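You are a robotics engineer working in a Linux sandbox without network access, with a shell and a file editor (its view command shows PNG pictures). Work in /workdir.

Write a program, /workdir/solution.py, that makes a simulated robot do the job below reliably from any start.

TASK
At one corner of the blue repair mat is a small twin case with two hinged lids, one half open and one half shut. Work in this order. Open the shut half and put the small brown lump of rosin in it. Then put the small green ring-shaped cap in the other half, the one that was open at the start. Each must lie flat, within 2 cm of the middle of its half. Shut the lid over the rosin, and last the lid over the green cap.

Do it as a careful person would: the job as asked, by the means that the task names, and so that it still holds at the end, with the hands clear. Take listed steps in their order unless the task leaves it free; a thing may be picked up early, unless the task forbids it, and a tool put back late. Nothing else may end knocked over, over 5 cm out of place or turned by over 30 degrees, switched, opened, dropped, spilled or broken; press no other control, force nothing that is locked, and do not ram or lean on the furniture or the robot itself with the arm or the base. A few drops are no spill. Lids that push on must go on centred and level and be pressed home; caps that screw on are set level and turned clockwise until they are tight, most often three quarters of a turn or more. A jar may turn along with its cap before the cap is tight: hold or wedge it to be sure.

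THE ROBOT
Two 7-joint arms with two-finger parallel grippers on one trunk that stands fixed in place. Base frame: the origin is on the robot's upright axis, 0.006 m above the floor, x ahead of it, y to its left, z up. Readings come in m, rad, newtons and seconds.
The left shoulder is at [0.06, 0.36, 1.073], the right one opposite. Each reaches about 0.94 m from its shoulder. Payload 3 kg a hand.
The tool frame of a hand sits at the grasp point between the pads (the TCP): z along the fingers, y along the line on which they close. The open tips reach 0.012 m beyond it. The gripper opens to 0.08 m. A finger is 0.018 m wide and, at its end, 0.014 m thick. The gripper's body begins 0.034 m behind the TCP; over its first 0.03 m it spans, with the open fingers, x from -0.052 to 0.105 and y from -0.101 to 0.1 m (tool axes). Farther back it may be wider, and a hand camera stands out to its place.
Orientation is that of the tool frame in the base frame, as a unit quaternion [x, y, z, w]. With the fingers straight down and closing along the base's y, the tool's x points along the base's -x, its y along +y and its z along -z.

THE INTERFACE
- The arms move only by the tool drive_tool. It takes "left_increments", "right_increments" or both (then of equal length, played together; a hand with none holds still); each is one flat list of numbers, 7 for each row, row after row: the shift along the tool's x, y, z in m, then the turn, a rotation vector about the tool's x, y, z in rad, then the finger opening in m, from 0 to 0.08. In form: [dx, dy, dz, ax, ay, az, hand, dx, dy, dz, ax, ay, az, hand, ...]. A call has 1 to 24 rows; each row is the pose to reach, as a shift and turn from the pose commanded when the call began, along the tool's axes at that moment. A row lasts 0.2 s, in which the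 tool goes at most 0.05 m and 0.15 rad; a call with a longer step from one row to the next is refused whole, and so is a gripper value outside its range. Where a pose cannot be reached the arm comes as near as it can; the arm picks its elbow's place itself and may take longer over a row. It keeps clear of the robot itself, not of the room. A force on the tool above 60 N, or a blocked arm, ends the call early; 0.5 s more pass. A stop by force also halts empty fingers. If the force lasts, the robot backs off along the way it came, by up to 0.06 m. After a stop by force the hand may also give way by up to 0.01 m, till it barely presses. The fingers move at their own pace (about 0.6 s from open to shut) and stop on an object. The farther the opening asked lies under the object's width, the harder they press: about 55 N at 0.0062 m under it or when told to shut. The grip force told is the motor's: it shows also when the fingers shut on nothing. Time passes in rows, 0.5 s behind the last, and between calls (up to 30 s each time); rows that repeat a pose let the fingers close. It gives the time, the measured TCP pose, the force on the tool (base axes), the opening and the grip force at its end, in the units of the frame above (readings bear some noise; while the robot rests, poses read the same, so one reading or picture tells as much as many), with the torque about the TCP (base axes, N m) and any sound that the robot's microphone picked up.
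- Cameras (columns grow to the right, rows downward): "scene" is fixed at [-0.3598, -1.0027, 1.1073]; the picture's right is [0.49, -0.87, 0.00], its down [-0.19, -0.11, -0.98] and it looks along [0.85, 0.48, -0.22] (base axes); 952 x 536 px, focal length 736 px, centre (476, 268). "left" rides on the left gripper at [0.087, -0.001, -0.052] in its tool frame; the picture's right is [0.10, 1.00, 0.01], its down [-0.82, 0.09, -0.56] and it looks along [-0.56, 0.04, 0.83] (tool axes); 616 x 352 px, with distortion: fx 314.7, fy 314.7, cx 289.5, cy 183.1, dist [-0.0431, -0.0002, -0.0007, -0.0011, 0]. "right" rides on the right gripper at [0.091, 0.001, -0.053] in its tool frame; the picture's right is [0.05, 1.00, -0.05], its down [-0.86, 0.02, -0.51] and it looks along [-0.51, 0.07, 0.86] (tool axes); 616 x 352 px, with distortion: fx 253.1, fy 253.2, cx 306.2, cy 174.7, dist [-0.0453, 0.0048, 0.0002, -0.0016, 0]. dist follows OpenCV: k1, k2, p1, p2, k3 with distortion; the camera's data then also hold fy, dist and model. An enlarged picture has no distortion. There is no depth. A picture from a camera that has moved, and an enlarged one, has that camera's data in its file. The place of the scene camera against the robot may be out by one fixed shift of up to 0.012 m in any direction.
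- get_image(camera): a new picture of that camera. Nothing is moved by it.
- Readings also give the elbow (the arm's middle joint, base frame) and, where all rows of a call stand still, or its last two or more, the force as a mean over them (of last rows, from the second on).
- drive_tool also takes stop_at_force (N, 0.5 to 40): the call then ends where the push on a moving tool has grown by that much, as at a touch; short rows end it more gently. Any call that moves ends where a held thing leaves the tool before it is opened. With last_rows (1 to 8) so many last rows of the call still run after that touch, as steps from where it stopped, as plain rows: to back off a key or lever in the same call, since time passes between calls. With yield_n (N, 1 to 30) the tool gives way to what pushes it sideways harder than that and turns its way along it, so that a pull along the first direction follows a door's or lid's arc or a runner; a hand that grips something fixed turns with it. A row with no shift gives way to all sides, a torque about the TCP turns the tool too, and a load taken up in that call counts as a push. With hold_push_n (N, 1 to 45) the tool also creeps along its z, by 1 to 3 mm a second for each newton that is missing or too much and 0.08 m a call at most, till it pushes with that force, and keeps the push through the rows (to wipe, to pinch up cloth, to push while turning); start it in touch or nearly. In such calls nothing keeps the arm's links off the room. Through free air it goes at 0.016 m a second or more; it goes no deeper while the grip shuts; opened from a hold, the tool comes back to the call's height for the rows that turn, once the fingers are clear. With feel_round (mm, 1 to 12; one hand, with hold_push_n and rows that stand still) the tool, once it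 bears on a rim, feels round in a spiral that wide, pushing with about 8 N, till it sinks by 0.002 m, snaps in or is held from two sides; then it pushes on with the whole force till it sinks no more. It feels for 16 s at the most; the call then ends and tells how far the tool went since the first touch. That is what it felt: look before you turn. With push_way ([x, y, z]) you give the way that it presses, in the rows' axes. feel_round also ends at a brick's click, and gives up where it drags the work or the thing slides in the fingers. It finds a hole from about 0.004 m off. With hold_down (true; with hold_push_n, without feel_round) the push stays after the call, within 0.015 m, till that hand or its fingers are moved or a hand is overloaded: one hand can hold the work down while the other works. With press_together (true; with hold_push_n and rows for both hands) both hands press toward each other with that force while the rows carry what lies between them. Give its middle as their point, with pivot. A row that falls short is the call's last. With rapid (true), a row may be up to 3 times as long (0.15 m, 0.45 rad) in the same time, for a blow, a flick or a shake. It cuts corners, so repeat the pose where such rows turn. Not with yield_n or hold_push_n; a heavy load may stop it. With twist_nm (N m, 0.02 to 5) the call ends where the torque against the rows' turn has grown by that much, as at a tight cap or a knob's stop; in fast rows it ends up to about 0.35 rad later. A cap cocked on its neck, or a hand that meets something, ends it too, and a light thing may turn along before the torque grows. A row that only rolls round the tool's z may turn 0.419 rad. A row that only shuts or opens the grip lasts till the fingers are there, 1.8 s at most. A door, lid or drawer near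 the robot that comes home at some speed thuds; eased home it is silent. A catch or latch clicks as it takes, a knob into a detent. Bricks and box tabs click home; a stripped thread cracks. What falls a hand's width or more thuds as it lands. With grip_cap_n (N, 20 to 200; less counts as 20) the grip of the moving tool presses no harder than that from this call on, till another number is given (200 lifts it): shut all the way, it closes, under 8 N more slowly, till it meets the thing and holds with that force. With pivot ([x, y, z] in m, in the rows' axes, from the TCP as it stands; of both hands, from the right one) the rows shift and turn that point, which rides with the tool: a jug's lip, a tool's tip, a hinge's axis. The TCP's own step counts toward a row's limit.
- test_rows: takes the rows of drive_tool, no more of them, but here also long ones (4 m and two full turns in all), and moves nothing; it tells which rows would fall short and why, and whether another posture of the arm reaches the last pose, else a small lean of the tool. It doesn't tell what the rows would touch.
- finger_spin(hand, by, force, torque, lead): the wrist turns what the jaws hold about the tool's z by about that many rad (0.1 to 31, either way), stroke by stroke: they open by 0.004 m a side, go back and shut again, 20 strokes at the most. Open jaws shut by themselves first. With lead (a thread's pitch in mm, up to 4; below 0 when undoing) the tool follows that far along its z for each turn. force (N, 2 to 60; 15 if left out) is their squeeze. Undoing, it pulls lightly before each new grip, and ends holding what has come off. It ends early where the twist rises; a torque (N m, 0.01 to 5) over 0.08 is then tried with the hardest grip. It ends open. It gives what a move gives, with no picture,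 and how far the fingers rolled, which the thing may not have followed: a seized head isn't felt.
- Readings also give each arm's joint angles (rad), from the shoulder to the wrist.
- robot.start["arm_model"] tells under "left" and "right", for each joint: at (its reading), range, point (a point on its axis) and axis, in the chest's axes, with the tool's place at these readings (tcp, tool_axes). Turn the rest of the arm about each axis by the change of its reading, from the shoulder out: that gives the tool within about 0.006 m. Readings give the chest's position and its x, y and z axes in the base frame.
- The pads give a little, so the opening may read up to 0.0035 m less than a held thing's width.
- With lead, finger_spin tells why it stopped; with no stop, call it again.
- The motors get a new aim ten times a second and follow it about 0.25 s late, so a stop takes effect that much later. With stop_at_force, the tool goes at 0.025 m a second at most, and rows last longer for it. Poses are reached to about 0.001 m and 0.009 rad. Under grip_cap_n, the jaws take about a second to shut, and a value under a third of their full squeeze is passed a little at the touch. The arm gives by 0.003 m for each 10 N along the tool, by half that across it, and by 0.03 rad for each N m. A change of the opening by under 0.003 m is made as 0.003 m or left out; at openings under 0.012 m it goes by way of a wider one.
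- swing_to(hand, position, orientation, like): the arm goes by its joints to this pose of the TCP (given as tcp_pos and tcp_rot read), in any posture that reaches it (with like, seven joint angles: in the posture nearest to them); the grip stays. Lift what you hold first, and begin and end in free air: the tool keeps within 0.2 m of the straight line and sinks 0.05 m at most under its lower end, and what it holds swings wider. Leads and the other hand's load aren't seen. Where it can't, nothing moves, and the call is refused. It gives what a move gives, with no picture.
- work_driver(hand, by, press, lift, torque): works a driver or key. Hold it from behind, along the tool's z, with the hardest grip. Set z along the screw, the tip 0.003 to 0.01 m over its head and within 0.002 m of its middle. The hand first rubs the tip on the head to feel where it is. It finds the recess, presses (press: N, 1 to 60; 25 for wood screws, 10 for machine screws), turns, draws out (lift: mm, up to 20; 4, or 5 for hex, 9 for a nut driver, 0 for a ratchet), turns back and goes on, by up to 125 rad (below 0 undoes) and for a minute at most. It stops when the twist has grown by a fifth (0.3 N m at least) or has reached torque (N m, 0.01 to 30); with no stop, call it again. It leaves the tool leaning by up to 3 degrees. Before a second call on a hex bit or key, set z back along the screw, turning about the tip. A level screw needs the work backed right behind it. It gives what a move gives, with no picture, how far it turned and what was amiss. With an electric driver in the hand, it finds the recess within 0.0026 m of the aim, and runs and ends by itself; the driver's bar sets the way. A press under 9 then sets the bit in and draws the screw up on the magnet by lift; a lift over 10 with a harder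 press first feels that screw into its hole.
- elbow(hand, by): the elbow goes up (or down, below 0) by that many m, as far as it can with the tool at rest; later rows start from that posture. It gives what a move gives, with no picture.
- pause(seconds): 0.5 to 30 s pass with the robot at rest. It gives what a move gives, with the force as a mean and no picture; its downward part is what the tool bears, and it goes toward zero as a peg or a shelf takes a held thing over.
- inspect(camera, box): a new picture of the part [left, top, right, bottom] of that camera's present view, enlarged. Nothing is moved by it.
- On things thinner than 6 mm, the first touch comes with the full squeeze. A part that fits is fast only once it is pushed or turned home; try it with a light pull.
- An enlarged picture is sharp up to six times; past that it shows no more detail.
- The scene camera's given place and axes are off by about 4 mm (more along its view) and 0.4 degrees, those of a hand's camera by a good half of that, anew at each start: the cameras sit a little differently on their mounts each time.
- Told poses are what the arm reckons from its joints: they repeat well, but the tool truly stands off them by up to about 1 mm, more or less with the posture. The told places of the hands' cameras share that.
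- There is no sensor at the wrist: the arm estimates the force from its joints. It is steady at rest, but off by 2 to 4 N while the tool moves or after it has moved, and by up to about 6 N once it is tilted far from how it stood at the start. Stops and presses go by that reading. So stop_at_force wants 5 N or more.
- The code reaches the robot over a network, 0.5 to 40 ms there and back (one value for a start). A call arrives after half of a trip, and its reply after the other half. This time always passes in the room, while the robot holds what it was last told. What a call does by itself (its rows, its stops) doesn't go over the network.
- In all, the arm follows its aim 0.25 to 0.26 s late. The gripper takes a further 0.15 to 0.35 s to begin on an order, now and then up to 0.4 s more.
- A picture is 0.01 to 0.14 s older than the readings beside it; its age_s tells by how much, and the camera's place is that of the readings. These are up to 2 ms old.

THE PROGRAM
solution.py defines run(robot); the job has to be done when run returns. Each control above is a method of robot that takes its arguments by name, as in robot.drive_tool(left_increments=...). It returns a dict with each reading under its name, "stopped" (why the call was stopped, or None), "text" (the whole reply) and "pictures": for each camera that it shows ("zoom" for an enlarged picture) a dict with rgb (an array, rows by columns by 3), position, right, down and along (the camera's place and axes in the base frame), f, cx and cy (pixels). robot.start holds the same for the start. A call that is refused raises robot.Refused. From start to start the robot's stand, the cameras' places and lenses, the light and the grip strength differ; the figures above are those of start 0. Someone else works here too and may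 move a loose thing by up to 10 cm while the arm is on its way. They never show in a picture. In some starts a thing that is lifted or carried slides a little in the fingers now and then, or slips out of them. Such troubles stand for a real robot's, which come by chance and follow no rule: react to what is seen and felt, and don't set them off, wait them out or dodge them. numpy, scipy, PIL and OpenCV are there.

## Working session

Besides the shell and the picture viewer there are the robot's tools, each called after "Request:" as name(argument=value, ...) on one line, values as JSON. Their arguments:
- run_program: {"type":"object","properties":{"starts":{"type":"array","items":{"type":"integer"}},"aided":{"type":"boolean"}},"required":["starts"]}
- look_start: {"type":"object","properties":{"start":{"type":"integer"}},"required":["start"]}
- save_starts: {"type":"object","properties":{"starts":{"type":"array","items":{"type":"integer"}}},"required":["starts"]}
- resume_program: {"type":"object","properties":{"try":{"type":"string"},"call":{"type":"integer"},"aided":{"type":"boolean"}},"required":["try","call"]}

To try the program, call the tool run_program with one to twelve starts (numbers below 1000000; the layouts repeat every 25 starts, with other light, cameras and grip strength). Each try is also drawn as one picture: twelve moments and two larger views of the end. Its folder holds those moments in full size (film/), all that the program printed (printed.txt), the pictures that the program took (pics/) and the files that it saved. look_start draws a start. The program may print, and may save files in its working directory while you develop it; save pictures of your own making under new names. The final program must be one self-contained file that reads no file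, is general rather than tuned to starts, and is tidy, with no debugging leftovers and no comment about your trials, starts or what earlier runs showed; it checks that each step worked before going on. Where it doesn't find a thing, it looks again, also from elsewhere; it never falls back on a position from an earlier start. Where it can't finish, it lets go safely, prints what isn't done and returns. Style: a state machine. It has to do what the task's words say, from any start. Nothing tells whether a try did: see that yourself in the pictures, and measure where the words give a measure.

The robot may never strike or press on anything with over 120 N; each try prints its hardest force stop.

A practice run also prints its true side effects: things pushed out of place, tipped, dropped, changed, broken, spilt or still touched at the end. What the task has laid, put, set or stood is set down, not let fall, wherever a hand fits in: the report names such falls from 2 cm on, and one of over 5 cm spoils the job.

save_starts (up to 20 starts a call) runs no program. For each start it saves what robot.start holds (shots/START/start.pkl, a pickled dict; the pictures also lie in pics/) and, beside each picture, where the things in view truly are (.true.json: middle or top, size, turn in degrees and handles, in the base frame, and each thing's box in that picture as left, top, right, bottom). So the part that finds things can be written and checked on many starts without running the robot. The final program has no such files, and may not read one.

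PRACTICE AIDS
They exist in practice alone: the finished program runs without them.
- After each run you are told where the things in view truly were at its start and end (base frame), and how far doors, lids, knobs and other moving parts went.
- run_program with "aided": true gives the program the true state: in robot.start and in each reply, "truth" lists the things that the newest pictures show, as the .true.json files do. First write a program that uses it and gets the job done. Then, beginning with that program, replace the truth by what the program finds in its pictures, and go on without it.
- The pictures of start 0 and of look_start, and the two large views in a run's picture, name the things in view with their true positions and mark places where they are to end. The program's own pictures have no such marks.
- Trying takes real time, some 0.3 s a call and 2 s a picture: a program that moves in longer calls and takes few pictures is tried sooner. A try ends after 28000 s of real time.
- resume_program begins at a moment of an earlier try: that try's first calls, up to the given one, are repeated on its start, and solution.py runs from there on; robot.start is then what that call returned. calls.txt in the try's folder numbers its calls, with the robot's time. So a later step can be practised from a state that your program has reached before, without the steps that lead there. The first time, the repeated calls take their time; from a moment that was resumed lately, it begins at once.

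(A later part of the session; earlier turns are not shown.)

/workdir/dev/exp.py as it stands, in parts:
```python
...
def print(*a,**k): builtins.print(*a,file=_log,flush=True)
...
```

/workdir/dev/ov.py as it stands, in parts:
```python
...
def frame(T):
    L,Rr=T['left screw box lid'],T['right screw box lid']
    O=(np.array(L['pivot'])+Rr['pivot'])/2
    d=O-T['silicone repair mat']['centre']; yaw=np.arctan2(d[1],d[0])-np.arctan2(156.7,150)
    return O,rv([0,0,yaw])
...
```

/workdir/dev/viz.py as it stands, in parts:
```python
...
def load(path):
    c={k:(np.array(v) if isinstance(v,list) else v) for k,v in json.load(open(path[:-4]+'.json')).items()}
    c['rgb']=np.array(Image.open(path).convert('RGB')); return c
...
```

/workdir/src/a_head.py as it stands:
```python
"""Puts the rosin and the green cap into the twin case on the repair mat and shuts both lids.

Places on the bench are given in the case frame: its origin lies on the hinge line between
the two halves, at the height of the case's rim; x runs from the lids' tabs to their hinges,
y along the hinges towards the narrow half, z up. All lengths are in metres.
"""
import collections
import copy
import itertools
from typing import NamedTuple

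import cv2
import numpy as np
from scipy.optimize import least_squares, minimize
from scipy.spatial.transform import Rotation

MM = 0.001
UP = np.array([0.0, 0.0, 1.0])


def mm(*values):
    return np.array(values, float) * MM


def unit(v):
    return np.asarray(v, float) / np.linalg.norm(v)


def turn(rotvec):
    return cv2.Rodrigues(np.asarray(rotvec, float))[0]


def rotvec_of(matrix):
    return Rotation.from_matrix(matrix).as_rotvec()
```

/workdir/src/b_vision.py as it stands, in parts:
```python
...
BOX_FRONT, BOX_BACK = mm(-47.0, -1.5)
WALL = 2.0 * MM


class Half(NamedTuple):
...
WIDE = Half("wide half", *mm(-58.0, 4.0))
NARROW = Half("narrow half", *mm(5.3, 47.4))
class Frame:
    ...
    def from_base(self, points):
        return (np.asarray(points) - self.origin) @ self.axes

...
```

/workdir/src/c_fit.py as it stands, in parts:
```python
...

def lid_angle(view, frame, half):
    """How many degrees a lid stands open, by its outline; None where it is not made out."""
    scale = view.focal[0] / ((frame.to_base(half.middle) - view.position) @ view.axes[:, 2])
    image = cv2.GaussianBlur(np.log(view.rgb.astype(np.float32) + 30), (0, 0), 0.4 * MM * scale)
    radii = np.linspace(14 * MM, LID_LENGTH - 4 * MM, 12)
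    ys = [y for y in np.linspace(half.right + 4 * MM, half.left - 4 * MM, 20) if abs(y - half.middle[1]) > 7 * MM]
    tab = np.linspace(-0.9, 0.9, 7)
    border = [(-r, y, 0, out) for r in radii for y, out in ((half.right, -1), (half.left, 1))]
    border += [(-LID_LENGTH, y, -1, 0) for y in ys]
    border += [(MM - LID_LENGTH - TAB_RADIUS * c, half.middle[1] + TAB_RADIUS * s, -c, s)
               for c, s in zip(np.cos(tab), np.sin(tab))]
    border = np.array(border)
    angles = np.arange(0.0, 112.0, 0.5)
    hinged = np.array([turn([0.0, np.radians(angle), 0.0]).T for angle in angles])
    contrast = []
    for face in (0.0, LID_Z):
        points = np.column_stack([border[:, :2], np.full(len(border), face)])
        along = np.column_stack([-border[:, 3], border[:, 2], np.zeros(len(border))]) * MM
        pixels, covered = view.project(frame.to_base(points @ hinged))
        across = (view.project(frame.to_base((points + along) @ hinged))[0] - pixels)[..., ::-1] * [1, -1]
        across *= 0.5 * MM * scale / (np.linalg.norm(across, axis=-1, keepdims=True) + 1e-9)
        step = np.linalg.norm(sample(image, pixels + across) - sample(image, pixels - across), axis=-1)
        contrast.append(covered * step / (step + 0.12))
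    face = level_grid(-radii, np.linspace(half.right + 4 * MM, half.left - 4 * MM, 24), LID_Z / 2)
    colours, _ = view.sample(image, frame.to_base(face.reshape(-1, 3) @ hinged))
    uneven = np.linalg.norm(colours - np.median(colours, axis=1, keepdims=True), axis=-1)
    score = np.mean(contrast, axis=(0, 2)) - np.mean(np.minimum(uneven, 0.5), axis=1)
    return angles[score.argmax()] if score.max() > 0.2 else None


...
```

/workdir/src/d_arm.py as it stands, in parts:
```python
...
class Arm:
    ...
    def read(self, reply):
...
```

```bash
cd /workdir && cat src/e_job.py; cat dev/hook.py; cat mk.sh
```

```text
# ---------------------------------------------------------------- the job

LEANS = [(ahead, aside) for ahead in range(0, 29, 4) for aside in range(0, 33, 4) if np.hypot(ahead, aside) < 37]
TRAVEL_Z = 64 * MM
CARRY_Z = 11 * MM
GENTLE_GRIP, FULL_GRIP = 20, 200
TOUCH_FORCE, PRESS_LIMIT = 6, 52


def tip_extent(axes, opening, direction):
    """How far the two fingertips' end faces reach from their middle along a direction."""
    along = np.abs(np.asarray(direction, float) @ axes)
    return FINGER_HALF_WIDTH * along[0] + (opening / 2 + FINGER_THICKNESS) * along[1]


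def box_corners(low, high):
    return np.array(list(itertools.product(*zip(low, high))))


class Job:
    """The state machine. Each state does one step, checks it and returns the next state."""

    def __init__(self, robot):
        self.robot = robot
        self.arms = [Arm(robot, "right"), Arm(robot, "left")]
        self.arm = None
        self.frame = None
        self.mount = np.zeros(6)
        self.matches = []
        self.angles = {WIDE: 0.0, NARROW: 100.0}
        self.item, self.half = ROSIN, WIDE
        self.sighting = None
        self.held_width = None
        self.visits = collections.Counter()
        self.to_do = ["open the shut half", "put the rosin in", "put the green cap in",
                      "shut the wide half", "shut the narrow half"]

    def run(self):
        state = self.find_bench
        try:
            while state:
                state = state()
        except (Trouble, self.robot.Refused) as trouble:
            print("Stopped:", trouble)
            self.give_up()
        print("Not done: " + "; ".join(self.to_do) if self.to_do else "Done.")

    def attempt(self, what, limit):
        """Counts the tries at one step from 0 and gives up at the limit."""
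        self.visits[what] += 1
        if self.visits[what] > limit:
            raise Trouble("could not " + what)
        return self.visits[what] - 1

    def tick_off(self, step):
        if step in self.to_do:
            self.to_do.remove(step)

    # -- poses and paths

    def tips_at(self, point, axes, opening=0.0):
        """The pose that centres the fingertips over a point, with their lowest edge at its height."""
        middle = np.asarray(point) + UP * tip_extent(axes, opening, UP)
        return Pose(self.frame.to_base(middle - TIP * axes[:, 2]), self.frame.axes @ axes)

    def tips(self):
        """The point that the fingertips are centred over, at the height of their lowest edge."""
        position, axes = self.arm.pose
        return self.frame.from_base(position + TIP * axes[:, 2]) - UP * tip_extent(axes, self.arm.width, UP)

    def at_height(self, pose, height):
        """The pose raised, where need be, so that the open fingertips are at least that high."""
        lowest = self.frame.from_base(pose.position + TIP * pose.axes[:, 2])[2] - tip_extent(pose.axes, 0.08, UP)
        return pose.raised(max(0.0, height - lowest))

    def over_to(self, pose):
        """A path to a pose that passes above the open lids."""
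        return [self.at_height(self.arm.pose, TRAVEL_Z), self.at_height(pose, TRAVEL_Z), pose]

    def choose(self, options, what):
        """The best of the options (cost, path, ...) that can be driven, without its cost."""
        lids = [lid_boxes(half, angle) for half, angle in self.angles.items() if angle > 30]
        best_cost, best = np.inf, None
        for cost, *option in sorted(options, key=lambda option: option[0]):
            if cost >= best_cost:
                break
            cost += 0.5 * self.arm.rehearse(option[0], self.frame, lids)[0] / MM
            if cost < best_cost:
                best_cost, best = cost, option
        if best is None:
            raise Trouble("no clear way to " + what)
        return best

    def drive(self, path, **options):
        """Drives a path through free air and checks that the hand arrived."""
        stopped = self.arm.travel(*path, **options)
        if stopped or np.linalg.norm(self.arm.pose.position - path[-1].position) > 8 * MM:
            raise Trouble(f"the hand did not get where it should ({stopped})")

    def lower(self, depth, **options):
        """Goes down slowly till the hand bears on something. Returns why it stopped, or None."""
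        return self.arm.move(self.arm.aim.raised(-depth), step=1.2 * MM, stop_at_force=TOUCH_FORCE, **options)

    # -- looking

    def look(self, low, high):
        return self.arm.look(self.frame.to_base(box_corners(low, high))).remounted(self.mount)

    def go_to_view(self, point, yaw):
        options = [(0.4 * np.hypot(*lean), self.over_to(self.tips_at(point, attitude(yaw, *lean), 0.08)))
                   for lean in LEANS]
        self.drive(self.choose(options, "a place to look from")[0], opening=0.08, rest=1)

    def match_case(self, doubt, mount):
        view = self.arm.look(self.frame.to_base(box_corners(mm(-90, -64, 0), mm(4, 60, 0))))
        shut = [half for half, angle in self.angles.items() if angle < 30]
        return EdgeMatch(view.remounted(mount), self.frame, case_edges(shut), doubt)

    def look_at_case(self):
        """Looks at the case from the side, follows a shift of the mat and measures both lids."""
        for point, yaw in ((mm(-35, -5, 70), 80), (mm(-45, -20, 90), 50), (mm(-30, -30, 70), 100)):
            self.go_to_view(point, yaw)
            match = self.match_case(12 * MM, self.mount)
            if match.share > 0.35:
                self.frame = match.at_height(self.frame.origin[2])
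                if self.measure_lids(WIDE, NARROW):
                    return
        raise Trouble("the case and its lids are not made out")

    def measure_lids(self, *halves):
        view = self.look([-55 * MM, halves[0].right - 4 * MM, 0], [20 * MM, halves[-1].left + 4 * MM, 45 * MM])
        angles = {half: lid_angle(view, self.frame, half) for half in halves}
        self.angles.update({half: angle for half, angle in angles.items() if angle is not None})
        return None not in angles.values()

    def look_near(self, centre, reach):
        low, high = centre - [reach, reach, 0], centre + [reach, reach, 0]
        return find_item(self.look(low, high), self.frame, self.item, low, high)

    # -- states: getting ready

    def find_bench(self):
        tries = self.attempt("find the blue mat", 4)
        pictures = self.robot.start["pictures"]
        if tries:
            for arm in self.arms:
                arm.travel(arm.pose.raised(0.04).turned_about(arm.pose.position, UP * 0.25 * tries * (-1) ** tries))
            pictures = {name: self.robot.get_image(camera=name)["pictures"][name] for name in pictures}
        self.frame = find_mat([View(picture) for picture in pictures.values()])
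        return self.choose_arm if self.frame else self.find_bench

    def choose_arm(self):
        """Takes the arm that reaches the far half best and moves the other one out of its way."""
        station = self.tips_at(mm(-110, -90, 110), attitude(30))
        gate = self.tips_at(mm(-330, -120, 280), attitude(15))
        plans = []
        for arm in self.arms:
            level = Pose(np.append(station.position[:2], arm.pose.position[2]), station.axes)
            for path in ([station], [level, station], [gate, station]):
                crowding, joints = arm.rehearse(path, self.frame)
                if joints is not None:
                    far = [lean + arm.rehearse([self.tips_at(mm(-45, 10, 30), attitude(90, lean / 2, lean))],
                                               self.frame, joints=joints)[0] / MM for lean in range(0, 33, 8)]
                    plans.append((crowding / MM + len(path) + min(far), arm, path, joints))
        cost, arm, path, joints = min(plans, key=lambda plan: plan[0], default=(np.inf,) * 4)
        if cost == np.inf:
            raise Trouble("neither arm reaches the case")
        postures = [arm.rehearse([self.tips_at(point, attitude(60))], self.frame, joints=joints)[1]
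                    for point in mm([-250, -70, 100], [-250, -190, 100], [-80, -190, 100], [-60, -20, 100])]
        busy = np.vstack([arm.chain.balls(q) for q in [arm.joints, joints, *postures] if q is not None])
        self.park(next(other for other in self.arms if other is not arm), busy)
        self.arm = arm
        self.drive(path)
        return self.survey_case

    def park(self, idle, busy):
        plans = []
        for back, out, up in itertools.product((0, 0.04, 0.12), (0, 0.1, 0.2, 0.3), (0, 0.1)):
            behind = Pose(idle.pose.position + [-back, 0, up], idle.pose.axes)
            path = [behind, Pose(behind.position + [0, -out * idle.chain.inward, 0], behind.axes)]
            crowding, joints = idle.rehearse(path, self.frame)
            if joints is not None:
                gap = min(gap_between(idle.chain.balls(joints), busy), 0.08)
                plans.append((2 * crowding - gap + 0.05 * (back + out + up), path))
        if plans:
            idle.travel(*min(plans, key=lambda plan: plan[0])[1])

    def survey_case(self):
        """Measures the case from three sides, which also tells how the camera sits on the hand."""
        tries = self.attempt("make out the case", 3)
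        self.matches = []
        for point, yaw in ((mm(-45, -35, 110), 45), (mm(-40, -15, 70), 105), (mm(-45, -35, 70), 0)):
            self.go_to_view(point + UP * 0.02 * tries, yaw)
            match = self.match_case(0.024 + 0.01 * tries, np.zeros(6))
            if match.share > 0.4:
                self.matches.append(match)
                self.frame = match.frame
        if len(self.matches) < 2:
            views = [self.arm.look(), View(self.robot.get_image(camera="scene")["pictures"]["scene"])]
            self.frame = find_mat(views) or self.frame
            return self.survey_case
        self.frame, self.mount = fit_case(self.matches)
        return self.pry_catch

    # -- states: opening

    def pry_catch(self):
        """Frees the lid from its catch, which is stronger than the mat is heavy.

        The hand leans, so that one pad takes the lid's edge and the other the wall of the box
        below the opposite edge. Leaning on lifts the one and holds the other down.
        """
        self.attempt("free the lid from its catch", 5)
        arm, span = self.arm, WIDE.left - WIDE.right
        opening = span + 6 * MM
        point = np.array([-40 * MM, WIDE.middle[1], 7 * MM])
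        options = [(ahead, self.over_to(self.tips_at(point, attitude(0, ahead, 3.5), opening)))
                   for ahead in range(0, 25, 2)]
        path, = self.choose(options, "the shut lid")
        self.drive(path, opening=opening)
        arm.travel(path[-1].raised(-5 * MM))
        if not self.lower(14 * MM):
            return self.survey_case
        position, axes = arm.pose
        rim_height = (position + TIP * axes[:, 2] + opening / 2 * axes[:, 1])[2] - 6 * MM * abs(axes[2, 0])
        self.frame, self.mount = fit_case(self.matches, rim_height)
        arm.move(arm.aim.raised(-MM), opening=span - 9 * MM, grip_cap_n=FULL_GRIP, rest=4)
        gripped = arm.aim
        fulcrum = self.frame.to_base([point[0], WIDE.right, -3 * MM])
        for degrees in range(1, 14):
            lean = self.frame.axes[:, 0] * np.radians(degrees)
            stopped = arm.move(gripped.turned_about(fulcrum, lean).raised(-0.6 * MM * degrees))
            if stopped or rotvec_of(arm.pose.axes @ axes.T) @ self.frame.axes[:, 0] > np.radians(3.5):
                break
        arm.aim = arm.pose
        arm.set_fingers(opening + 4 * MM)
        arm.travel(arm.pose.raised(20 * MM))
        return self.check_opening

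    def check_opening(self):
        self.look_at_case()
        angle = self.angles[WIDE]
        if angle < 2.5:
            return self.pry_catch
        if angle < 48:
            return self.lift_lid
        if angle < 97:
            return self.push_lid_open
        self.tick_off("open the shut half")
        return self.search_item

    def lift_lid(self):
        """Pinches the free lid by its two front corners and swings it half way up."""
        self.attempt("lift the lid", 4)
        arm, span, start = self.arm, WIDE.left - WIDE.right, self.angles[WIDE]
        arc = [lid_point(LID_LENGTH - 5 * MM, angle, WIDE.middle[1], LID_Z / 2) for angle in np.linspace(start, 66, 12)]
        offset = np.array([-6 * MM, 0, max(1.5 * MM - arc[0][2], -5 * MM)])
        options = []
        for ahead in range(0, 29, 2):
            poses = [self.tips_at(point + offset, attitude(0, ahead)) for point in arc]
            poses = [pose.raised(-FINGER_HALF_WIDTH * np.sin(np.radians(ahead))) for pose in poses]
            options.append((ahead, self.over_to(poses[0].raised(10 * MM)) + poses))
        path, = self.choose(options, "swing the lid")
        self.drive(path[:3], opening=span + 10 * MM)
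        arm.travel(path[3], step=2 * MM, stop_at_force=TOUCH_FORCE)
        arm.set_fingers(span - 5 * MM, grip_cap_n=GENTLE_GRIP)
        if abs(arm.width - span) < 3 * MM:
            arm.move(*path[4:], stop_at_force=15)
        arm.set_fingers(span + 10 * MM)
        return self.check_opening

    def push_lid_open(self):
        self.attempt("push the lid open", 4)
        y, start = WIDE.middle[1] - 10 * MM, self.angles[WIDE]
        before = lid_point(LID_LENGTH + 5 * MM, min(start, 90), y)[0] - 4 * MM
        options = []
        for yaw, lean in itertools.product((90, 0), LEANS):
            axes = attitude(yaw, *lean)
            reach, rise = tip_extent(axes, 0.0, [1, 0, 0]), 2 * tip_extent(axes, 0.0, UP)
            end = lid_point(32 * MM, 106, y) - [reach, 0, rise / 2]
            first = self.tips_at([before - reach, y, end[2]], axes)
            options.append((0.4 * np.hypot(*lean), self.over_to(first) + [self.tips_at(end, axes)]))
        path, = self.choose(options, "push the lid open")
        self.drive(path[:3], opening=0.0)
        self.arm.travel(path[3], step=3 * MM, stop_at_force=8)
        self.arm.travel(Pose(self.arm.pose.position - 8 * MM * self.frame.axes[:, 0], path[3].axes))
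        return self.check_opening

    # -- states: putting an item away

    def search_item(self):
        tries = self.attempt("find the " + self.item.name, 12)
        views = ((mm(-170, -60, 110), 90), (mm(-80, -60, 110), 90), (mm(-170, -130, 170), 45))
        self.go_to_view(*views[tries % len(views)])
        view = self.arm.look().remounted(self.mount)
        self.sighting = find_item(view, self.frame, self.item, mm(-300, -260), mm(60, 70))
        return self.pick_item if self.sighting else self.search_item

    def grasp_options(self):
        item, seen = self.item, self.sighting
        grasps = [(yaw, item.width, 0.0) for yaw in range(-30, 151, 15)]
        if item.length > item.width:
            grasps = [((seen.heading + quarter + 40) % 180 - 40, width, cost)
                      for quarter, width, cost in ((0, item.width, 0.0), (90, item.length, 6.0))]
        for (yaw, width, cost), spare in itertools.product(grasps, mm(14, 7)):
            opening = width + spare
            x, y, _ = np.abs((seen.clutter - seen.centre) @ attitude(yaw)).T
            under = np.sum((x < FINGER_HALF_WIDTH + 2 * MM) & (y < opening / 2 + FINGER_THICKNESS + 2 * MM))
            cost += 0.02 * abs(yaw - 90) + 0.5 * under - 0.3 * spare / MM
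            for lean in LEANS:
                axes = attitude(yaw, *lean)
                pose = self.tips_at([*seen.centre[:2], FLOOR_Z], axes, opening)
                yield cost + 3 * tip_extent(axes, opening, UP) / MM, pose, opening

    def pick_item(self):
        self.attempt("pick up the " + self.item.name, 8)
        arm, hover = self.arm, 16 * MM
        options = [(cost, self.over_to(pose.raised(hover))) for cost, pose, _ in self.grasp_options()]
        self.drive(self.choose(options, "the " + self.item.name)[0], opening=0.05, rest=1)
        expected, self.sighting = self.sighting, self.look_near(self.sighting.centre, 0.04)
        if self.sighting is None:
            return self.search_item
        if np.linalg.norm(self.sighting.centre - expected.centre) > 6 * MM:
            return self.pick_item
        options = [(cost, [pose.raised(hover), pose.raised(9 * MM), pose], opening)
                   for cost, pose, opening in self.grasp_options()]
        path, opening = self.choose(options, "the " + self.item.name)
        self.drive(path[:1], opening=opening, rest=2)
        arm.travel(path[1])
        self.lower(16 * MM)
        arm.move(arm.aim.raised(0.8 * MM))
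        arm.set_fingers(0.0, grip_cap_n=GENTLE_GRIP)
        if not 0.7 * self.item.width < arm.width < 1.25 * self.item.length:
            arm.set_fingers(opening)
            return self.search_item
        self.held_width = arm.width
        return self.carry_item

    def holding(self):
        return self.arm.width > 0.5 * self.item.height

    def carry_item(self):
        """Carries the item low, past the other things, and sets it down in its half."""
        arm, half, width = self.arm, self.item.half, self.held_width
        fits = half.left - half.right - 2 * WALL > width + 2 * FINGER_THICKNESS + 6 * MM
        yaws, ground = ((0,), FLOOR_Z) if fits else (range(75, 136, 15), RIM_Z)
        lifted = arm.pose.raised(CARRY_Z - self.tips()[2])
        options = []
        for yaw, lean, short in itertools.product(yaws, LEANS, (0, 1)):
            axes = attitude(yaw, *lean)
            x, y, _ = half.middle - mm(3, 0, 0) - short * mm(4, 2 if fits else 6, 0)
            beside = self.tips_at([-70 * MM, min(self.tips()[1], WIDE.right - 25 * MM), CARRY_Z], axes, width)
            level = self.tips_at([x - 3 * MM, WIDE.right - 20 * MM, CARRY_Z], axes, width)
            above, down = (self.tips_at([x, y, z], axes, width) for z in (CARRY_Z, ground))
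            cost = tip_extent(axes, width, UP) / MM + 0.1 * np.hypot(*lean) + 1.5 * short
            options.append((cost, [lifted, beside, level, above, down]))
        path, = self.choose(options, "the " + half.name)
        stopped = arm.travel(path[0], step=0.01) or arm.move(*path[1:4], step=0.025)
        if not stopped and self.holding():
            arm.travel(path[3].raised(-4 * MM))
            self.lower(CARRY_Z - ground + 3 * MM)
            arm.move(arm.aim.raised(0.8 * MM))
            arm.set_fingers(arm.width + 6 * MM)
            arm.travel(arm.pose.raised(15 * MM), step=5 * MM)
        self.held_width = None
        return self.check_item

    def check_item(self):
        self.look_at_case()
        half = self.item.half
        self.sighting = self.look_near(half.middle, 0.035)
        if self.sighting is None:
            return self.search_item
        if np.linalg.norm((self.sighting.centre - half.middle)[:2]) > 17 * MM:
            return self.pick_item
        self.tick_off(f"put the {self.item.name} in")
        if self.item is ROSIN:
            self.item = CAP
            return self.search_item
        return self.shut_lid

    # -- states: shutting

    def behind_lid(self):
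        """The x at which a fingertip passes behind the lid that is to be shut."""
        return max(0.0, lid_point(LID_LENGTH + 5 * MM, self.angles[self.half], 0.0, LID_Z)[0]) + 4 * MM

    def shut_lid(self):
        """Sweeps the lid down with shut fingers and presses it into its catch."""
        half, arm = self.half, self.arm
        self.attempt("shut the " + half.name, 5)
        options = []
        for yaw, lean, short in itertools.product((90, 105), LEANS, mm(0, 10)):
            axes, y = attitude(yaw, *lean), half.middle[1] - short
            reach = tip_extent(axes, 0.0, [1, 0, 0])
            start = self.behind_lid() + 18 * MM * np.tan(np.radians(lean[0]))
            sweep = [(start, 30 * MM), *mm([-22, 30], [-39, 17], [-45, 9])]
            if self.angles[half] < 25:
                sweep = sweep[-1:]
            poses = [self.tips_at([x + reach, y, z], axes) for x, z in sweep]
            cost = 0.4 * np.hypot(*lean) + 0.2 * short / MM + 0.05 * yaw
            options.append((cost, self.over_to(poses[0]) + poses[1:]))
        try:
            path, = self.choose([option for option in options if option[0] < 14], "the lid")
        except Trouble:
            return self.draw_lid_nearer
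        self.drive(path[:2], opening=0.0, grip_cap_n=GENTLE_GRIP)
        arm.travel(*path[2:], step=5 * MM, stop_at_force=12)
        self.lower(14 * MM)
        shut = self.press_home()
        arm.move(path[-1].raised(10 * MM), step=0.01)
        self.look_at_case()
        if not shut or self.angles[half] > 3:
            return self.shut_lid
        self.tick_off("shut the " + half.name)
        if half is WIDE:
            self.half = NARROW
            return self.shut_lid
        return self.withdraw

    def press_home(self):
        """Presses harder step by step, easing off sideways, till the lid lies on the rim."""
        arm = self.arm
        for _ in range(20):
            if arm.clicked or self.tips()[2] < LID_Z + 0.3 * MM:
                return True
            if np.linalg.norm(arm.force) > PRESS_LIMIT:
                break
            ease = np.append(arm.force[:2] * 0.1 * MM, -2.5 * MM)
            if arm.move(Pose(arm.aim.position + ease, arm.aim.axes), step=1.5 * MM):
                break
        return arm.clicked

    def draw_lid_nearer(self):
        """Where shut fingers do not reach behind the lid, the far finger of the open hand does."""
        self.attempt("reach the lid of the " + self.half.name, 2)
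        options = []
        for yaw, lean in itertools.product((90, 105, 120, 135), LEANS):
            axes = attitude(yaw, *lean)
            pad = TIP * axes[:, 2] - 0.04 * axes[:, 1]
            x = self.behind_lid() + FINGER_HALF_WIDTH * abs(axes[0, 0]) + 12 * MM * np.tan(np.radians(lean[0]))
            poses = [Pose(self.frame.to_base([at, self.half.right + 10 * MM, 35 * MM] - pad), self.frame.axes @ axes)
                     for at in (x, -12 * MM)]
            if 2 * tip_extent(axes, 0.08, UP) < 28 * MM:
                options.append((0.4 * np.hypot(*lean), self.over_to(poses[0]) + poses[1:]))
        path, = self.choose(options, "the back of the lid")
        self.drive(path[:2], opening=0.08)
        self.arm.travel(*path[2:], step=5 * MM, stop_at_force=12)
        self.look_at_case()
        return self.shut_lid

    # -- states: ending

    def withdraw(self):
        self.go_to_view(mm(-130, -110, 170), 60)

    def give_up(self):
        """Sets down what is held, where the hand is, and moves clear."""
        if self.arm is None:
            return
        try:
            if self.held_width is not None and self.holding():
                self.arm.aim = self.arm.pose
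                self.lower(self.tips()[2] - TABLE_Z + 4 * MM)
            self.arm.set_fingers(self.arm.width + 8 * MM)
            self.withdraw()
        except (Trouble, self.robot.Refused) as trouble:
            print("The hand stays where it is:", trouble)


def run(robot):
    Job(robot).run()


# ======== development wrapper (never part of the final program)
import pickle, time, traceback, inspect as _insp
np.set_printoptions(precision=1, suppress=True, linewidth=200)
_f = open('out.txt', 'w'); _S = {'T': {}, 'rec': [], 'job': None, 't': 0}
def _log(*a): print(*a, file=_f, flush=True)
def _true():
    T = _S['T']
    try:
        O = (np.array(T['left screw box lid']['pivot']) + T['right screw box lid']['pivot']) / 2
        d = O - T['silicone repair mat']['centre']
        return Frame(*O, np.arctan2(d[1], d[0]) - np.arctan2(156.7, 150))
    except KeyError: return None
def _take(r):
    for t in r.get('truth') or []: _S['T'][t['name']] = t
class _Robot:
    def __init__(s, r): s._r = r; s.start = r.start; s.Refused = r.Refused; _take(r.start)
    def __getattr__(s, n):
        def call(**k):
            r = getattr(s._r, n)(**k); _take(r); _S['t'] = r.get('t', _S['t']); _S['r'] = r
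            return r
        return call
def _wrap(owner, name, after=None, before=None):
    g = owner[name] if isinstance(owner, dict) else getattr(owner, name)
    def w(*a, **k):
        if before: before(*a, **k)
        r = g(*a, **k)
        if after: after(r, *a, **k)
        return r
    w.__name__ = name
    if isinstance(owner, dict): owner[name] = w
    else: setattr(owner, name, w)
def _play(r, arm, poses, opening=None, **k):
    j = _S['job']
    if j.arm is not arm: return _log('  idle', arm.side, arm.pose.position * 1000, r)
    A = j.frame.axes.T @ arm.pose.axes
    heard = [l for l in _S['r']['text'].split('\n') if l.startswith('heard')]
    _log('  t%.1f n%d tips' % (_S['t'], len(poses)), j.tips() * 1000, 'att', np.degrees([np.arctan2(-A[1, 0], -A[0, 0]), np.arcsin(A[0, 2]), np.arcsin(A[1, 2])]), 'w%.1f g%.0f' % (arm.width * 1000, _S['r'][arm.side + '_grip_force']), 'F', arm.force @ j.frame.axes, 'M', arm.torque @ j.frame.axes, 'q4 %.2f' % arm.joints[3], (r or '')[11:75].replace(' hand)', ')').replace('the force on the tool changed by as much', 'touch'), *heard)
_wrap(Arm, 'play', _play)
def _ferr(f):
    t = _true()
    return '' if t is None else (t.from_base(f.origin) * 1000, round(float(np.degrees(np.angle(np.exp(1j * (f.yaw - t.yaw))))), 1))
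_wrap(globals(), 'find_mat', lambda r, v: _log('  mat', r and _ferr(r)))
_wrap(globals(), 'fit_case', lambda r, m, h=None: (_log('  fit', _ferr(r[0]), 'mount', r[1] * 1000, 'res', np.array([np.median(abs(x.errors(*r))) for x in m])), _S['rec'].append(('fit', r[0].__dict__, r[1], h))))
_wrap(Job, 'match_case', lambda r, j, d, m: (_log('  match %.2f' % r.share, _ferr(r.frame)), _S['rec'].append(('match', r.view.__dict__, r.frame.__dict__, m, [a for a in j.angles.values()], dict(_S['T'])))))
def _lid(r, v, f, h):
    t = _S['T'].get(('right' if h is WIDE else 'left') + ' screw box lid', {}).get('now')
    _log('  lid', h.name, r, 'true', t); _S['rec'].append(('lid', v.__dict__, f.__dict__, h.name, t, r))
_wrap(globals(), 'lid_angle', _lid)
def _item(r, v, f, it, lo, hi, *a, **k):
    t = _S['T'].get('rosin lump' if it is ROSIN else 'green tube cap')
    _log('  item', it.name, r and (r.centre * 1000, round(float(r.heading)), round(float(r.misfit), 2)), 'true', t and (f.from_base(t['centre']) * 1000, round(t['yaw'] - float(np.degrees(f.yaw))), t['tilt']))
    _S['rec'].append(('item', v.__dict__, f.__dict__, it.name, lo, hi, t, r and tuple(r[:3])))
_wrap(globals(), 'find_item', _item)
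for _n, _g in list(vars(Job).items()):
    if callable(_g) and len(_insp.signature(_g).parameters) == 1 and _n not in ('tips', 'holding', 'behind_lid', 'grasp_options', 'run', 'look_at_case'):
        _wrap(Job, _n, before=lambda j, n=_n: _log('STATE', n, 't', _S['t']))
def run(robot):
    j = _S['job'] = Job(_Robot(robot))
    try: j.run()
    except Exception: _log(traceback.format_exc()); print('CRASH')
    _log('END', j.to_do, dict(j.visits))
    pickle.dump(_S['rec'], open('rec.pkl', 'wb'))
#!/bin/bash
cd /workdir; cat src/*.py "$@" > solution.py; python3 -m py_compile solution.py
```

```bash
cd /workdir && cat runs/010_start1/out.txt | tr -s ' ' | sed 's/array//g' | cut -c1-170 | head -90; cat dev/viz.py; cat tr.py
```

```text
STATE find_bench t 0
 mat (([-5.8, 1.6, 4.2]), -0.5)
STATE choose_arm t 0
 idle left [ 287.1 274. 1089. ] None
 t8.0 n7 tips [-110.2 -89.2 109.5] att [30.3 0. -0.2] w80.0 g0 F [-0.9 0.3 0.8] M [-0. -0.1 -0.1] q4 1.92 
STATE survey_case t 8.0
 t9.7 n6 tips [-44.8 -36.5 110.3] att [44.7 -0.2 0.2] w80.0 g0 F [-0.4 0.3 0.8] M [-0.1 0. -0.1] q4 1.51 
 match 0.73 (([-1. , 0.4, 1.4]), 0.2)
 t13.3 n12 tips [-39.7 -15. 69.8] att [105.1 0.2 0.1] w80.0 g0 F [-0.4 0.8 0.4] M [ 0. -0. -0.] q4 1.42 
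 match 0.65 (([ 1.3, -1.7, 2.4]), 0.4)
 t18.3 n18 tips [-45. -34.9 69.7] att [-0.1 -0.1 -0.1] w80.0 g0 F [-0. 0.7 0.1] M [-0.1 0.1 0. ] q4 1.50 
 match 0.75 (([-2.6, -1.4, 2.2]), 0.2)
 fit (([-0.4, -0.1, 2.5]), -0.1) mount [ 2.6 2.6 0.4 4.1 -9.2 2.2] res [0.7 0.4 0.6]
STATE pry_catch t 18.3
 t21.5 n4 tips [-40.3 -26.5 7.3] att [-0.1 0.1 3.7] w68.0 g0 F [-0.9 0.7 0.8] M [-0.1 -0.1 -0.1] q4 1.49 
 t22.2 n1 tips [-40.3 -27.9 1.7] att [-0.1 -0. 3.6] w68.0 g0 F [-0.6 0.6 0.4] M [ 0. -0.1 -0.1] q4 1.49 
 t25.2 n12 tips [-39.6 -27.3 -8. ] att [-0.1 -0. 3.7] w68.0 g0 F [ 0. -0.6 1.2] M [0.1 0. 0. ] q4 1.48 row 12 (right): touch as
 fit (([-0.4, -0.1, -0.3]), -0.1) mount [ 2.7 1.2 2.7 4.2 -9.4 2.1] res [0.7 0.4 0.6]
 t26.8 n5 tips [-39.5 -26.8 -4.2] att [0.3 0. 3.1] w61.1 g40 F [1.4 2.8 2. ] M [-0.1 -0.2 0.1] q4 1.48 
 t27.5 n1 tips [-39.5 -26.7 -5.1] att [0.3 0.2 3.8] w61.1 g40 F [0.4 2.6 3.6] M [-0.2 -0. 0.2] q4 1.48 
 t28.2 n1 tips [-39.5 -26.8 -5.1] att [0.3 0.2 3.9] w61.1 g40 F [1.7 4.2 1.8] M [-0.5 -0.1 -0.1] q4 1.49 
 t28.9 n1 tips [-39.5 -26.8 -5.2] att [0.3 0.2 4. ] w61.1 g40 F [2.3 6. 3.7] M [-1.4 0. -0.1] q4 1.49 
 t29.6 n1 tips [-39.5 -26.8 -5.5] att [0.3 0.2 4.2] w61.3 g41 F [3.1 7.8 3.2] M [-1.9 0.1 -0.1] q4 1.49 
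 t30.4 n1 tips [-39.7 -26.8 -6.3] att [0.3 0.4 4.9] w61.3 g41 F [2.5 8.4 1.8] M [-2. -0.1 -0. ] q4 1.50 
 t31.1 n1 tips [-39.6 -27.2 -7.2] att [ 0.2 -0.1 8.3] w61.7 g43 F [-1. 2.4 8. ] M [-0.4 0. 0. ] q4 1.53 
 t33.0 n1 tips [-39.7 -27.4 -8. ] att [0.2 0. 7.7] w71.6 g0 F [-0.3 -0.4 0.6] M [ 0.1 -0. -0.1] q4 1.52 
 t33.8 n1 tips [-40.4 -27.8 7.7] att [0.2 0.1 9.2] w71.6 g0 F [-0.9 1. -0.3] M [-0.1 -0.1 -0. ] q4 1.55 
STATE check_opening t 33.8
 t37.3 n15 tips [-33.9 -5.6 69.8] att [79.9 -0.2 0. ] w79.6 g0 F [ 0.3 -0.2 0.8] M [0.1 0.1 0.1] q4 1.35 
 match 0.68 (([-0.2, -1.1, 0.1]), -0.2)
 lid wide half 7.5 true 6.3
 lid narrow half 107.5 true 110.0
STATE lift_lid t 37.3
 t41.1 n14 tips [-46.9 -26.5 12.4] att [0.2 0. 0.2] w71.6 g0 F [-0.3 -0.2 2.2] M [ 0. -0.1 -0. ] q4 1.49 
 t42.8 n6 tips [-47.2 -27.1 0.3] att [-0.3 -0.1 0.2] w71.6 g0 F [0.2 0.6 1.5] M [-0.1 -0.1 0.1] q4 1.48 
 t44.5 n1 tips [-47.2 -27. 0.4] att [-0.3 -0.1 -0.2] w61.3 g21 F [0.7 1.8 0.5] M [0.6 0.1 0.2] q4 1.48 
 t47.2 n11 tips [-22.5 -28.1 31.8] att [-0.5 -0.3 0. ] w61.3 g20 F [-4.5 -4. -1.7] M [ 0.4 0.1 -0.1] q4 1.36 
 t49.2 n1 tips [-22.4 -28.1 31.9] att [-0.5 -0.3 0. ] w72.2 g0 F [-0.8 -1.2 -0.1] M [ 0.1 -0.1 -0. ] q4 1.36 
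STATE check_opening t 49.2
 t52.5 n14 tips [-35.4 -4.6 70.1] att [80.5 0.5 -0.1] w80.0 g0 F [ 0. -0.5 -0.3] M [ 0.1 0. -0. ] q4 1.36 
 match 0.64 (([-0.3, -0.4, -0.4]), -0.0)
 lid wide half 66.0 true 58.5
 lid narrow half 107.5 true 110.0
STATE push_lid_open t 52.5
 t58.1 n4 tips [-38.5 -36.9 31. ] att [89.5 -0.1 -0.1] w0.0 g0 F [-1.2 0.4 0.3] M [ 0. -0.1 -0.1] q4 1.45 
 t61.0 n12 tips [ -5.6 -36.6 30. ] att [90.2 -0.2 -0.2] w0.0 g0 F [-0.4 0.2 0.7] M [-0.1 0. -0.1] q4 1.27 
 t61.8 n1 tips [-13.2 -37. 29.6] att [90.1 -0.1 0.3] w0.0 g0 F [-0.2 0.4 0.8] M [ 0. -0. -0.] q4 1.32 
STATE check_opening t 61.8
 t63.3 n5 tips [-35.2 -4.5 70. ] att [80.1 0.2 -0. ] w79.6 g0 F [-0.4 -0.7 -0.2] M [ 0.1 -0.1 -0. ] q4 1.34 
 match 0.78 (([-0.2, 0.2, -0.5]), -0.0)
 lid wide half 67.0 true 108.2
 lid narrow half 110.0 true 110.0
STATE push_lid_open t 63.3
 t69.0 n4 tips [-38.4 -37.6 31. ] att [89.9 0.2 -0.1] w0.0 g0 F [0. 0.4 1. ] M [-0. 0. -0.] q4 1.46 
 t72.0 n12 tips [ -5.1 -36.2 30.9] att [89.9 -0.2 -0.2] w0.0 g0 F [-1.2 -0.6 0.4] M [-0. -0.2 0.1] q4 1.26 
 t72.7 n1 tips [-12.6 -36.9 30. ] att [90.4 -0.2 0.3] w0.0 g0 F [ 1.4 -0.1 -0.3] M [ 0.1 0.1 -0.1] q4 1.32 
STATE check_opening t 72.7
 t74.2 n5 tips [-35.5 -4.4 69.8] att [80. 0.5 -0.1] w80.0 g0 F [0.3 0.4 0.2] M [ 0. 0. -0.1] q4 1.34 
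 match 0.79 (([-0.3, 0.1, -0.5]), -0.0)
 lid wide half 66.5 true 108.2
 lid narrow half 109.5 true 110.0
STATE push_lid_open t 74.2
 t79.8 n4 tips [-38.9 -36.7 30.8] att [89.7 -0.2 -0.1] w0.0 g0 F [-0.7 -0. 0.9] M [ 0. -0. 0.1] q4 1.45 
 t82.7 n12 tips [ -5.3 -37.1 30.3] att [90.2 -0.3 -0.2] w0.0 g0 F [-0.2 0.3 0.2] M [-0. -0.1 -0. ] q4 1.26 
 t83.4 n1 tips [-12.9 -37.4 30.8] att [90.2 0.3 0.3] w0.0 g0 F [-0. -0.5 0.3] M [ 0.2 -0. -0.1] q4 1.33 
STATE check_opening t 83.4
 t85.0 n5 tips [-34.6 -4.4 69.5] att [79.7 0.1 0.1] w79.8 g0 F [ 0.2 -0.5 -0.7] M [ 0.2 -0.1 -0. ] q4 1.33 
 match 0.80 (([-0.2, 0.2, -0.6]), -0.0)
 lid wide half 67.0 true 108.8
 lid narrow half 110.0 true 110.0
STATE push_lid_open t 85.0
 t90.3 n4 tips [-38. -37.3 32.2] att [90.2 -0. -0.2] w0.0 g0 F [0.1 0.4 0.1] M [ 0. -0. -0.1] q4 1.45 
 t93.1 n11 tips [ -5.4 -37.4 29.1] att [90.1 -0.2 -0.1] w0.0 g0 F [-0.3 -0.8 0.7] M [ 0. 0. -0.1] q4 1.27 
 t93.8 n1 tips [-13.2 -37.9 29.4] att [90.1 -0.1 -0.1] w0.0 g0 F [0.3 0.6 1.1] M [ 0.1 0. -0. ] q4 1.32 
STATE check_opening t 93.8
 t95.3 n5 tips [-35.1 -3.9 70.7] att [79.5 0. 0.3] w79.8 g0 F [-0.6 0.2 -0.4] M [-0.1 0. -0. ] q4 1.33 
 match 0.80 (([-0.2, 0.4, -0.4]), -0.0)
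 lid wide half 67.0 true 108.8
 lid narrow half 110.0 true 110.0
STATE push_lid_open t 95.3
STATE give_up t 95.3
 t96.3 n1 tips [-35.1 -4.5 70.6] att [79.5 0. 0.3] w79.8 g0 F [-0.5 0. -0.4] M [-0.1 0. -0. ] q4 1.33 
STATE withdraw t 96.3
 t98.5 n8 tips [-130. -110.2 169.4] att [60.3 0. -0.3] w79.8 g0 F [0.8 0.9 0.1] M [-0. 0. -0.] q4 1.97 
END ['open the shut half', 'put the rosin in', 'put the green cap in', 'shut the wide half', 'shut the narrow half'] {'find the blue mat': 1, 'make out the case': 1, 'fre
import numpy as np, cv2, json
from PIL import Image
from lib0 import *
def ortho(c,O,F,x0,x1,y0,y1,z,res):
    # rows: -X (far at top), cols: -Y (left at left)
    xs=np.arange(x1,x0,-res); ys=np.arange(y1,y0,-res)
    G=np.stack(np.meshgrid(xs,ys,indexing='ij'),-1).reshape(-1,2)
    P=O+np.c_[G,np.full(len(G),z)]@F.T
    uv=proj(c,P).astype(np.float32).reshape(len(xs),len(ys),2)-0.5
    uv[((P-c['position'])@c['along']).reshape(len(xs),len(ys))<0.02]=-9
    return cv2.remap(c['rgb'],uv[...,0],uv[...,1],cv2.INTER_CUBIC)
def grid(im,x0,x1,y0,y1,res,step):
    im=im.copy()
    for x in np.arange(np.ceil(x0/step)*step,x1,step):
        r=int(round((x1-x)/res)); cv2.putText(im,'%d'%round(x*1000),(0,r+4),0,0.4,(255,255,0),1)
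        for y in np.arange(np.ceil(y0/step)*step,y1,step):
            cc=int(round((y1-y)/res)); cv2.circle(im,(cc,r),1,(255,0,0),-1)
    for y in np.arange(np.ceil(y0/step)*step,y1,step):
        cc=int(round((y1-y)/res)); cv2.putText(im,'%d'%round(y*1000),(cc-10,10),0,0.4,(255,255,0),1)
    return im
def load(path):
    c={k:(np.array(v) if isinstance(v,list) else v) for k,v in json.load(open(path[:-4]+'.json')).items()}
    c['rgb']=np.array(Image.open(path).convert('RGB')); return c
def mosaic(ims,n,path,size=None):
    if size: ims=[cv2.resize(i,size,interpolation=cv2.INTER_AREA) for i in ims]
    h=max(i.shape[0] for i in ims); w=max(i.shape[1] for i in ims)
    W=np.zeros((h*((len(ims)+n-1)//n),w*n,3),np.uint8)
    for k,i in enumerate(ims): W[h*(k//n):h*(k//n)+i.shape[0],w*(k%n):w*(k%n)+i.shape[1]]=i
    Image.fromarray(W).save(path)
import json,sys,glob,pickle
def truth(s):
    o={}
    for c in ['scene','right','left']:
        d=json.load(open(f'shots/{s}/pics/000_{c}.true.json'))
        for t in d['things']: o[t['name']]=t
    return o
if __name__=='__main__':
  for s in sys.argv[1:]:
    o=truth(s); st=pickle.load(open(f'shots/{s}/start.pkl','rb'))
    print('---',s,st['right_tcp_pos'],st['left_tcp_pos'], st['pictures']['scene']['position'], st['pictures']['right']['f'])
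    for n,t in o.items():
        if 'lid' in n or 'rosin' in n or 'green' in n or 'mat' in n or n=='alcohol bottle':
            print('  ',{k:v for k,v in t.items() if k not in('box','moves','shut_open')})
    print('  ',[n for n in o if n not in truth(0)])
```

```bash
cd /workdir && cat > dev/l1.py <<'E'
import pickle,sys,numpy as np,cv2
sys.path.insert(0,'.')
exec(open('src/a_head.py').read()+open('src/b_vision.py').read()+open('src/c_fit.py').read())
def mk(c,d):
    o=c.__new__(c); o.__dict__=d; return o
rec=pickle.load(open('runs/010_start1/rec.pkl','rb'))
ims=[]
for r in rec:
    if r[0]=='lid' and r[3].startswith('wide'):
        v=mk(View,r[1]); print(r[3:],v.rgb.shape, mk(Frame,r[2]).from_base(v.position)*1000)
        ims.append(v.rgb)
ims=ims[:4]
im=np.vstack([np.hstack(ims[:2]),np.hstack(ims[2:4])])
cv2.imwrite('m1.png',im[...,::-1])
E
python3 dev/l1.py
```

```text
('wide half', 6.3, np.float64(7.5)) (353, 616, 3) [-47.11375309 -86.81896514 128.89955549]
('wide half', 58.5, np.float64(66.0)) (353, 616, 3) [-52.85437359 -85.01051963 129.47067749]
('wide half', 108.2, np.float64(67.0)) (353, 616, 3) [-48.91748728 -86.82765704 129.18260954]
('wide half', 108.2, np.float64(66.5)) (353, 616, 3) [-49.38961299 -86.15012675 128.97289831]
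('wide half', 108.8, np.float64(67.0)) (353, 616, 3) [-48.60759867 -86.47417424 128.1990305 ]
('wide half', 108.8, np.float64(67.0)) (353, 616, 3) [-49.08580997 -86.16852843 129.00550215]
```

View /workdir/m1.png

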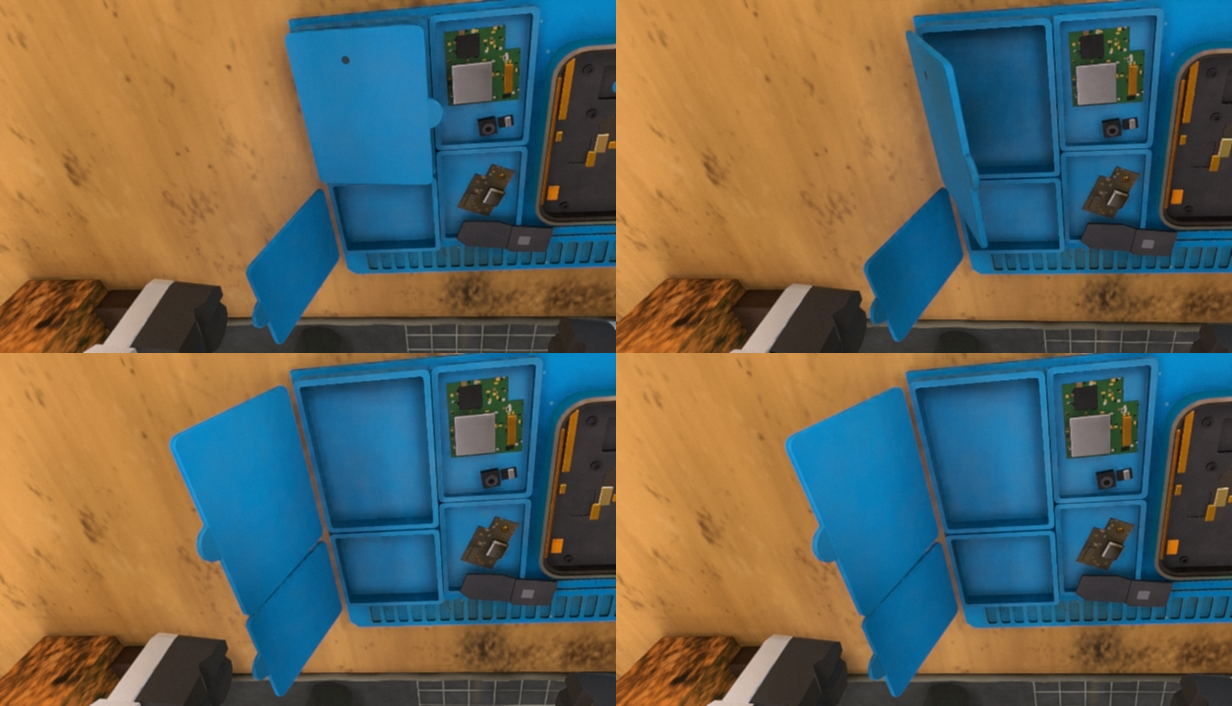

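```bash
cd /workdir && python3 - <<'E'
import re
s=open('src/c_fit.py').read()
s=s.replace('''    angles = np.arange(0.0, 112.0, 0.5)
''','''    camera = frame.from_base(view.position)
    angles = np.arange(0.0, 112.0, 0.5)
    angles = angles[np.abs(angles - np.degrees(np.arctan2(camera[2], -camera[0]))) > EDGE_ON]
''')
s=s.replace('''def lid_angle(view, frame, half):''','''def lid_angle(view, frame, half):''')
open('src/c_fit.py','w').write(s)
s=open('src/b_vision.py').read()
s=s.replace('''WALL = 2.0 * MM
''','''WALL = 2.0 * MM
EDGE_ON = 7.0
''')
open('src/b_vision.py','w').write(s)
E
cat > dev/l1.py <<'E'
import pickle,sys,numpy as np,cv2,glob
sys.path.insert(0,'.')
src=open('src/a_head.py').read()+open('src/b_vision.py').read()+open('src/c_fit.py').read()
src=src.replace("    return angles[score.argmax()] if","    DBG[:]=[angles,score]\n    return angles[score.argmax()] if")
DBG=[]
exec(src)
def mk(c,d):
    o=c.__new__(c); o.__dict__=d; return o
for p in sys.argv[1:]:
  rec=pickle.load(open(p+'/rec.pkl','rb'))
  for r in rec:
    if r[0]=='lid':
        v=mk(View,r[1]); f=mk(Frame,r[2]); h=WIDE if r[3].startswith('wide') else NARROW
        a=lid_angle(v,f,h); A,S=DBG
        far=np.abs(A-r[4])>8
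        print(p,r[3],r[4],a,'best %.2f'%S.max(),'other %.2f at %.0f'%(S[far].max(),A[far][S[far].argmax()]))
E
python3 dev/l1.py runs/010_start1
```

```text
runs/010_start1 wide half 6.3 7.5 best 0.56 other 0.31 at 14
runs/010_start1 narrow half 110.0 107.5 best 0.49 other 0.33 at 102
runs/010_start1 wide half 58.5 58.0 best 0.49 other 0.36 at 6
runs/010_start1 narrow half 110.0 107.5 best 0.48 other 0.30 at 102
runs/010_start1 wide half 108.2 109.0 best 0.42 other 0.38 at 0
runs/010_start1 narrow half 110.0 110.0 best 0.43 other 0.30 at 0
runs/010_start1 wide half 108.2 109.0 best 0.42 other 0.39 at 10
runs/010_start1 narrow half 110.0 109.5 best 0.45 other 0.28 at 0
runs/010_start1 wide half 108.8 0.0 best 0.44 other 0.44 at 0
runs/010_start1 narrow half 110.0 110.0 best 0.47 other 0.34 at 0
runs/010_start1 wide half 108.8 110.0 best 0.44 other 0.42 at 0
runs/010_start1 narrow half 110.0 110.0 best 0.47 other 0.32 at 0
```

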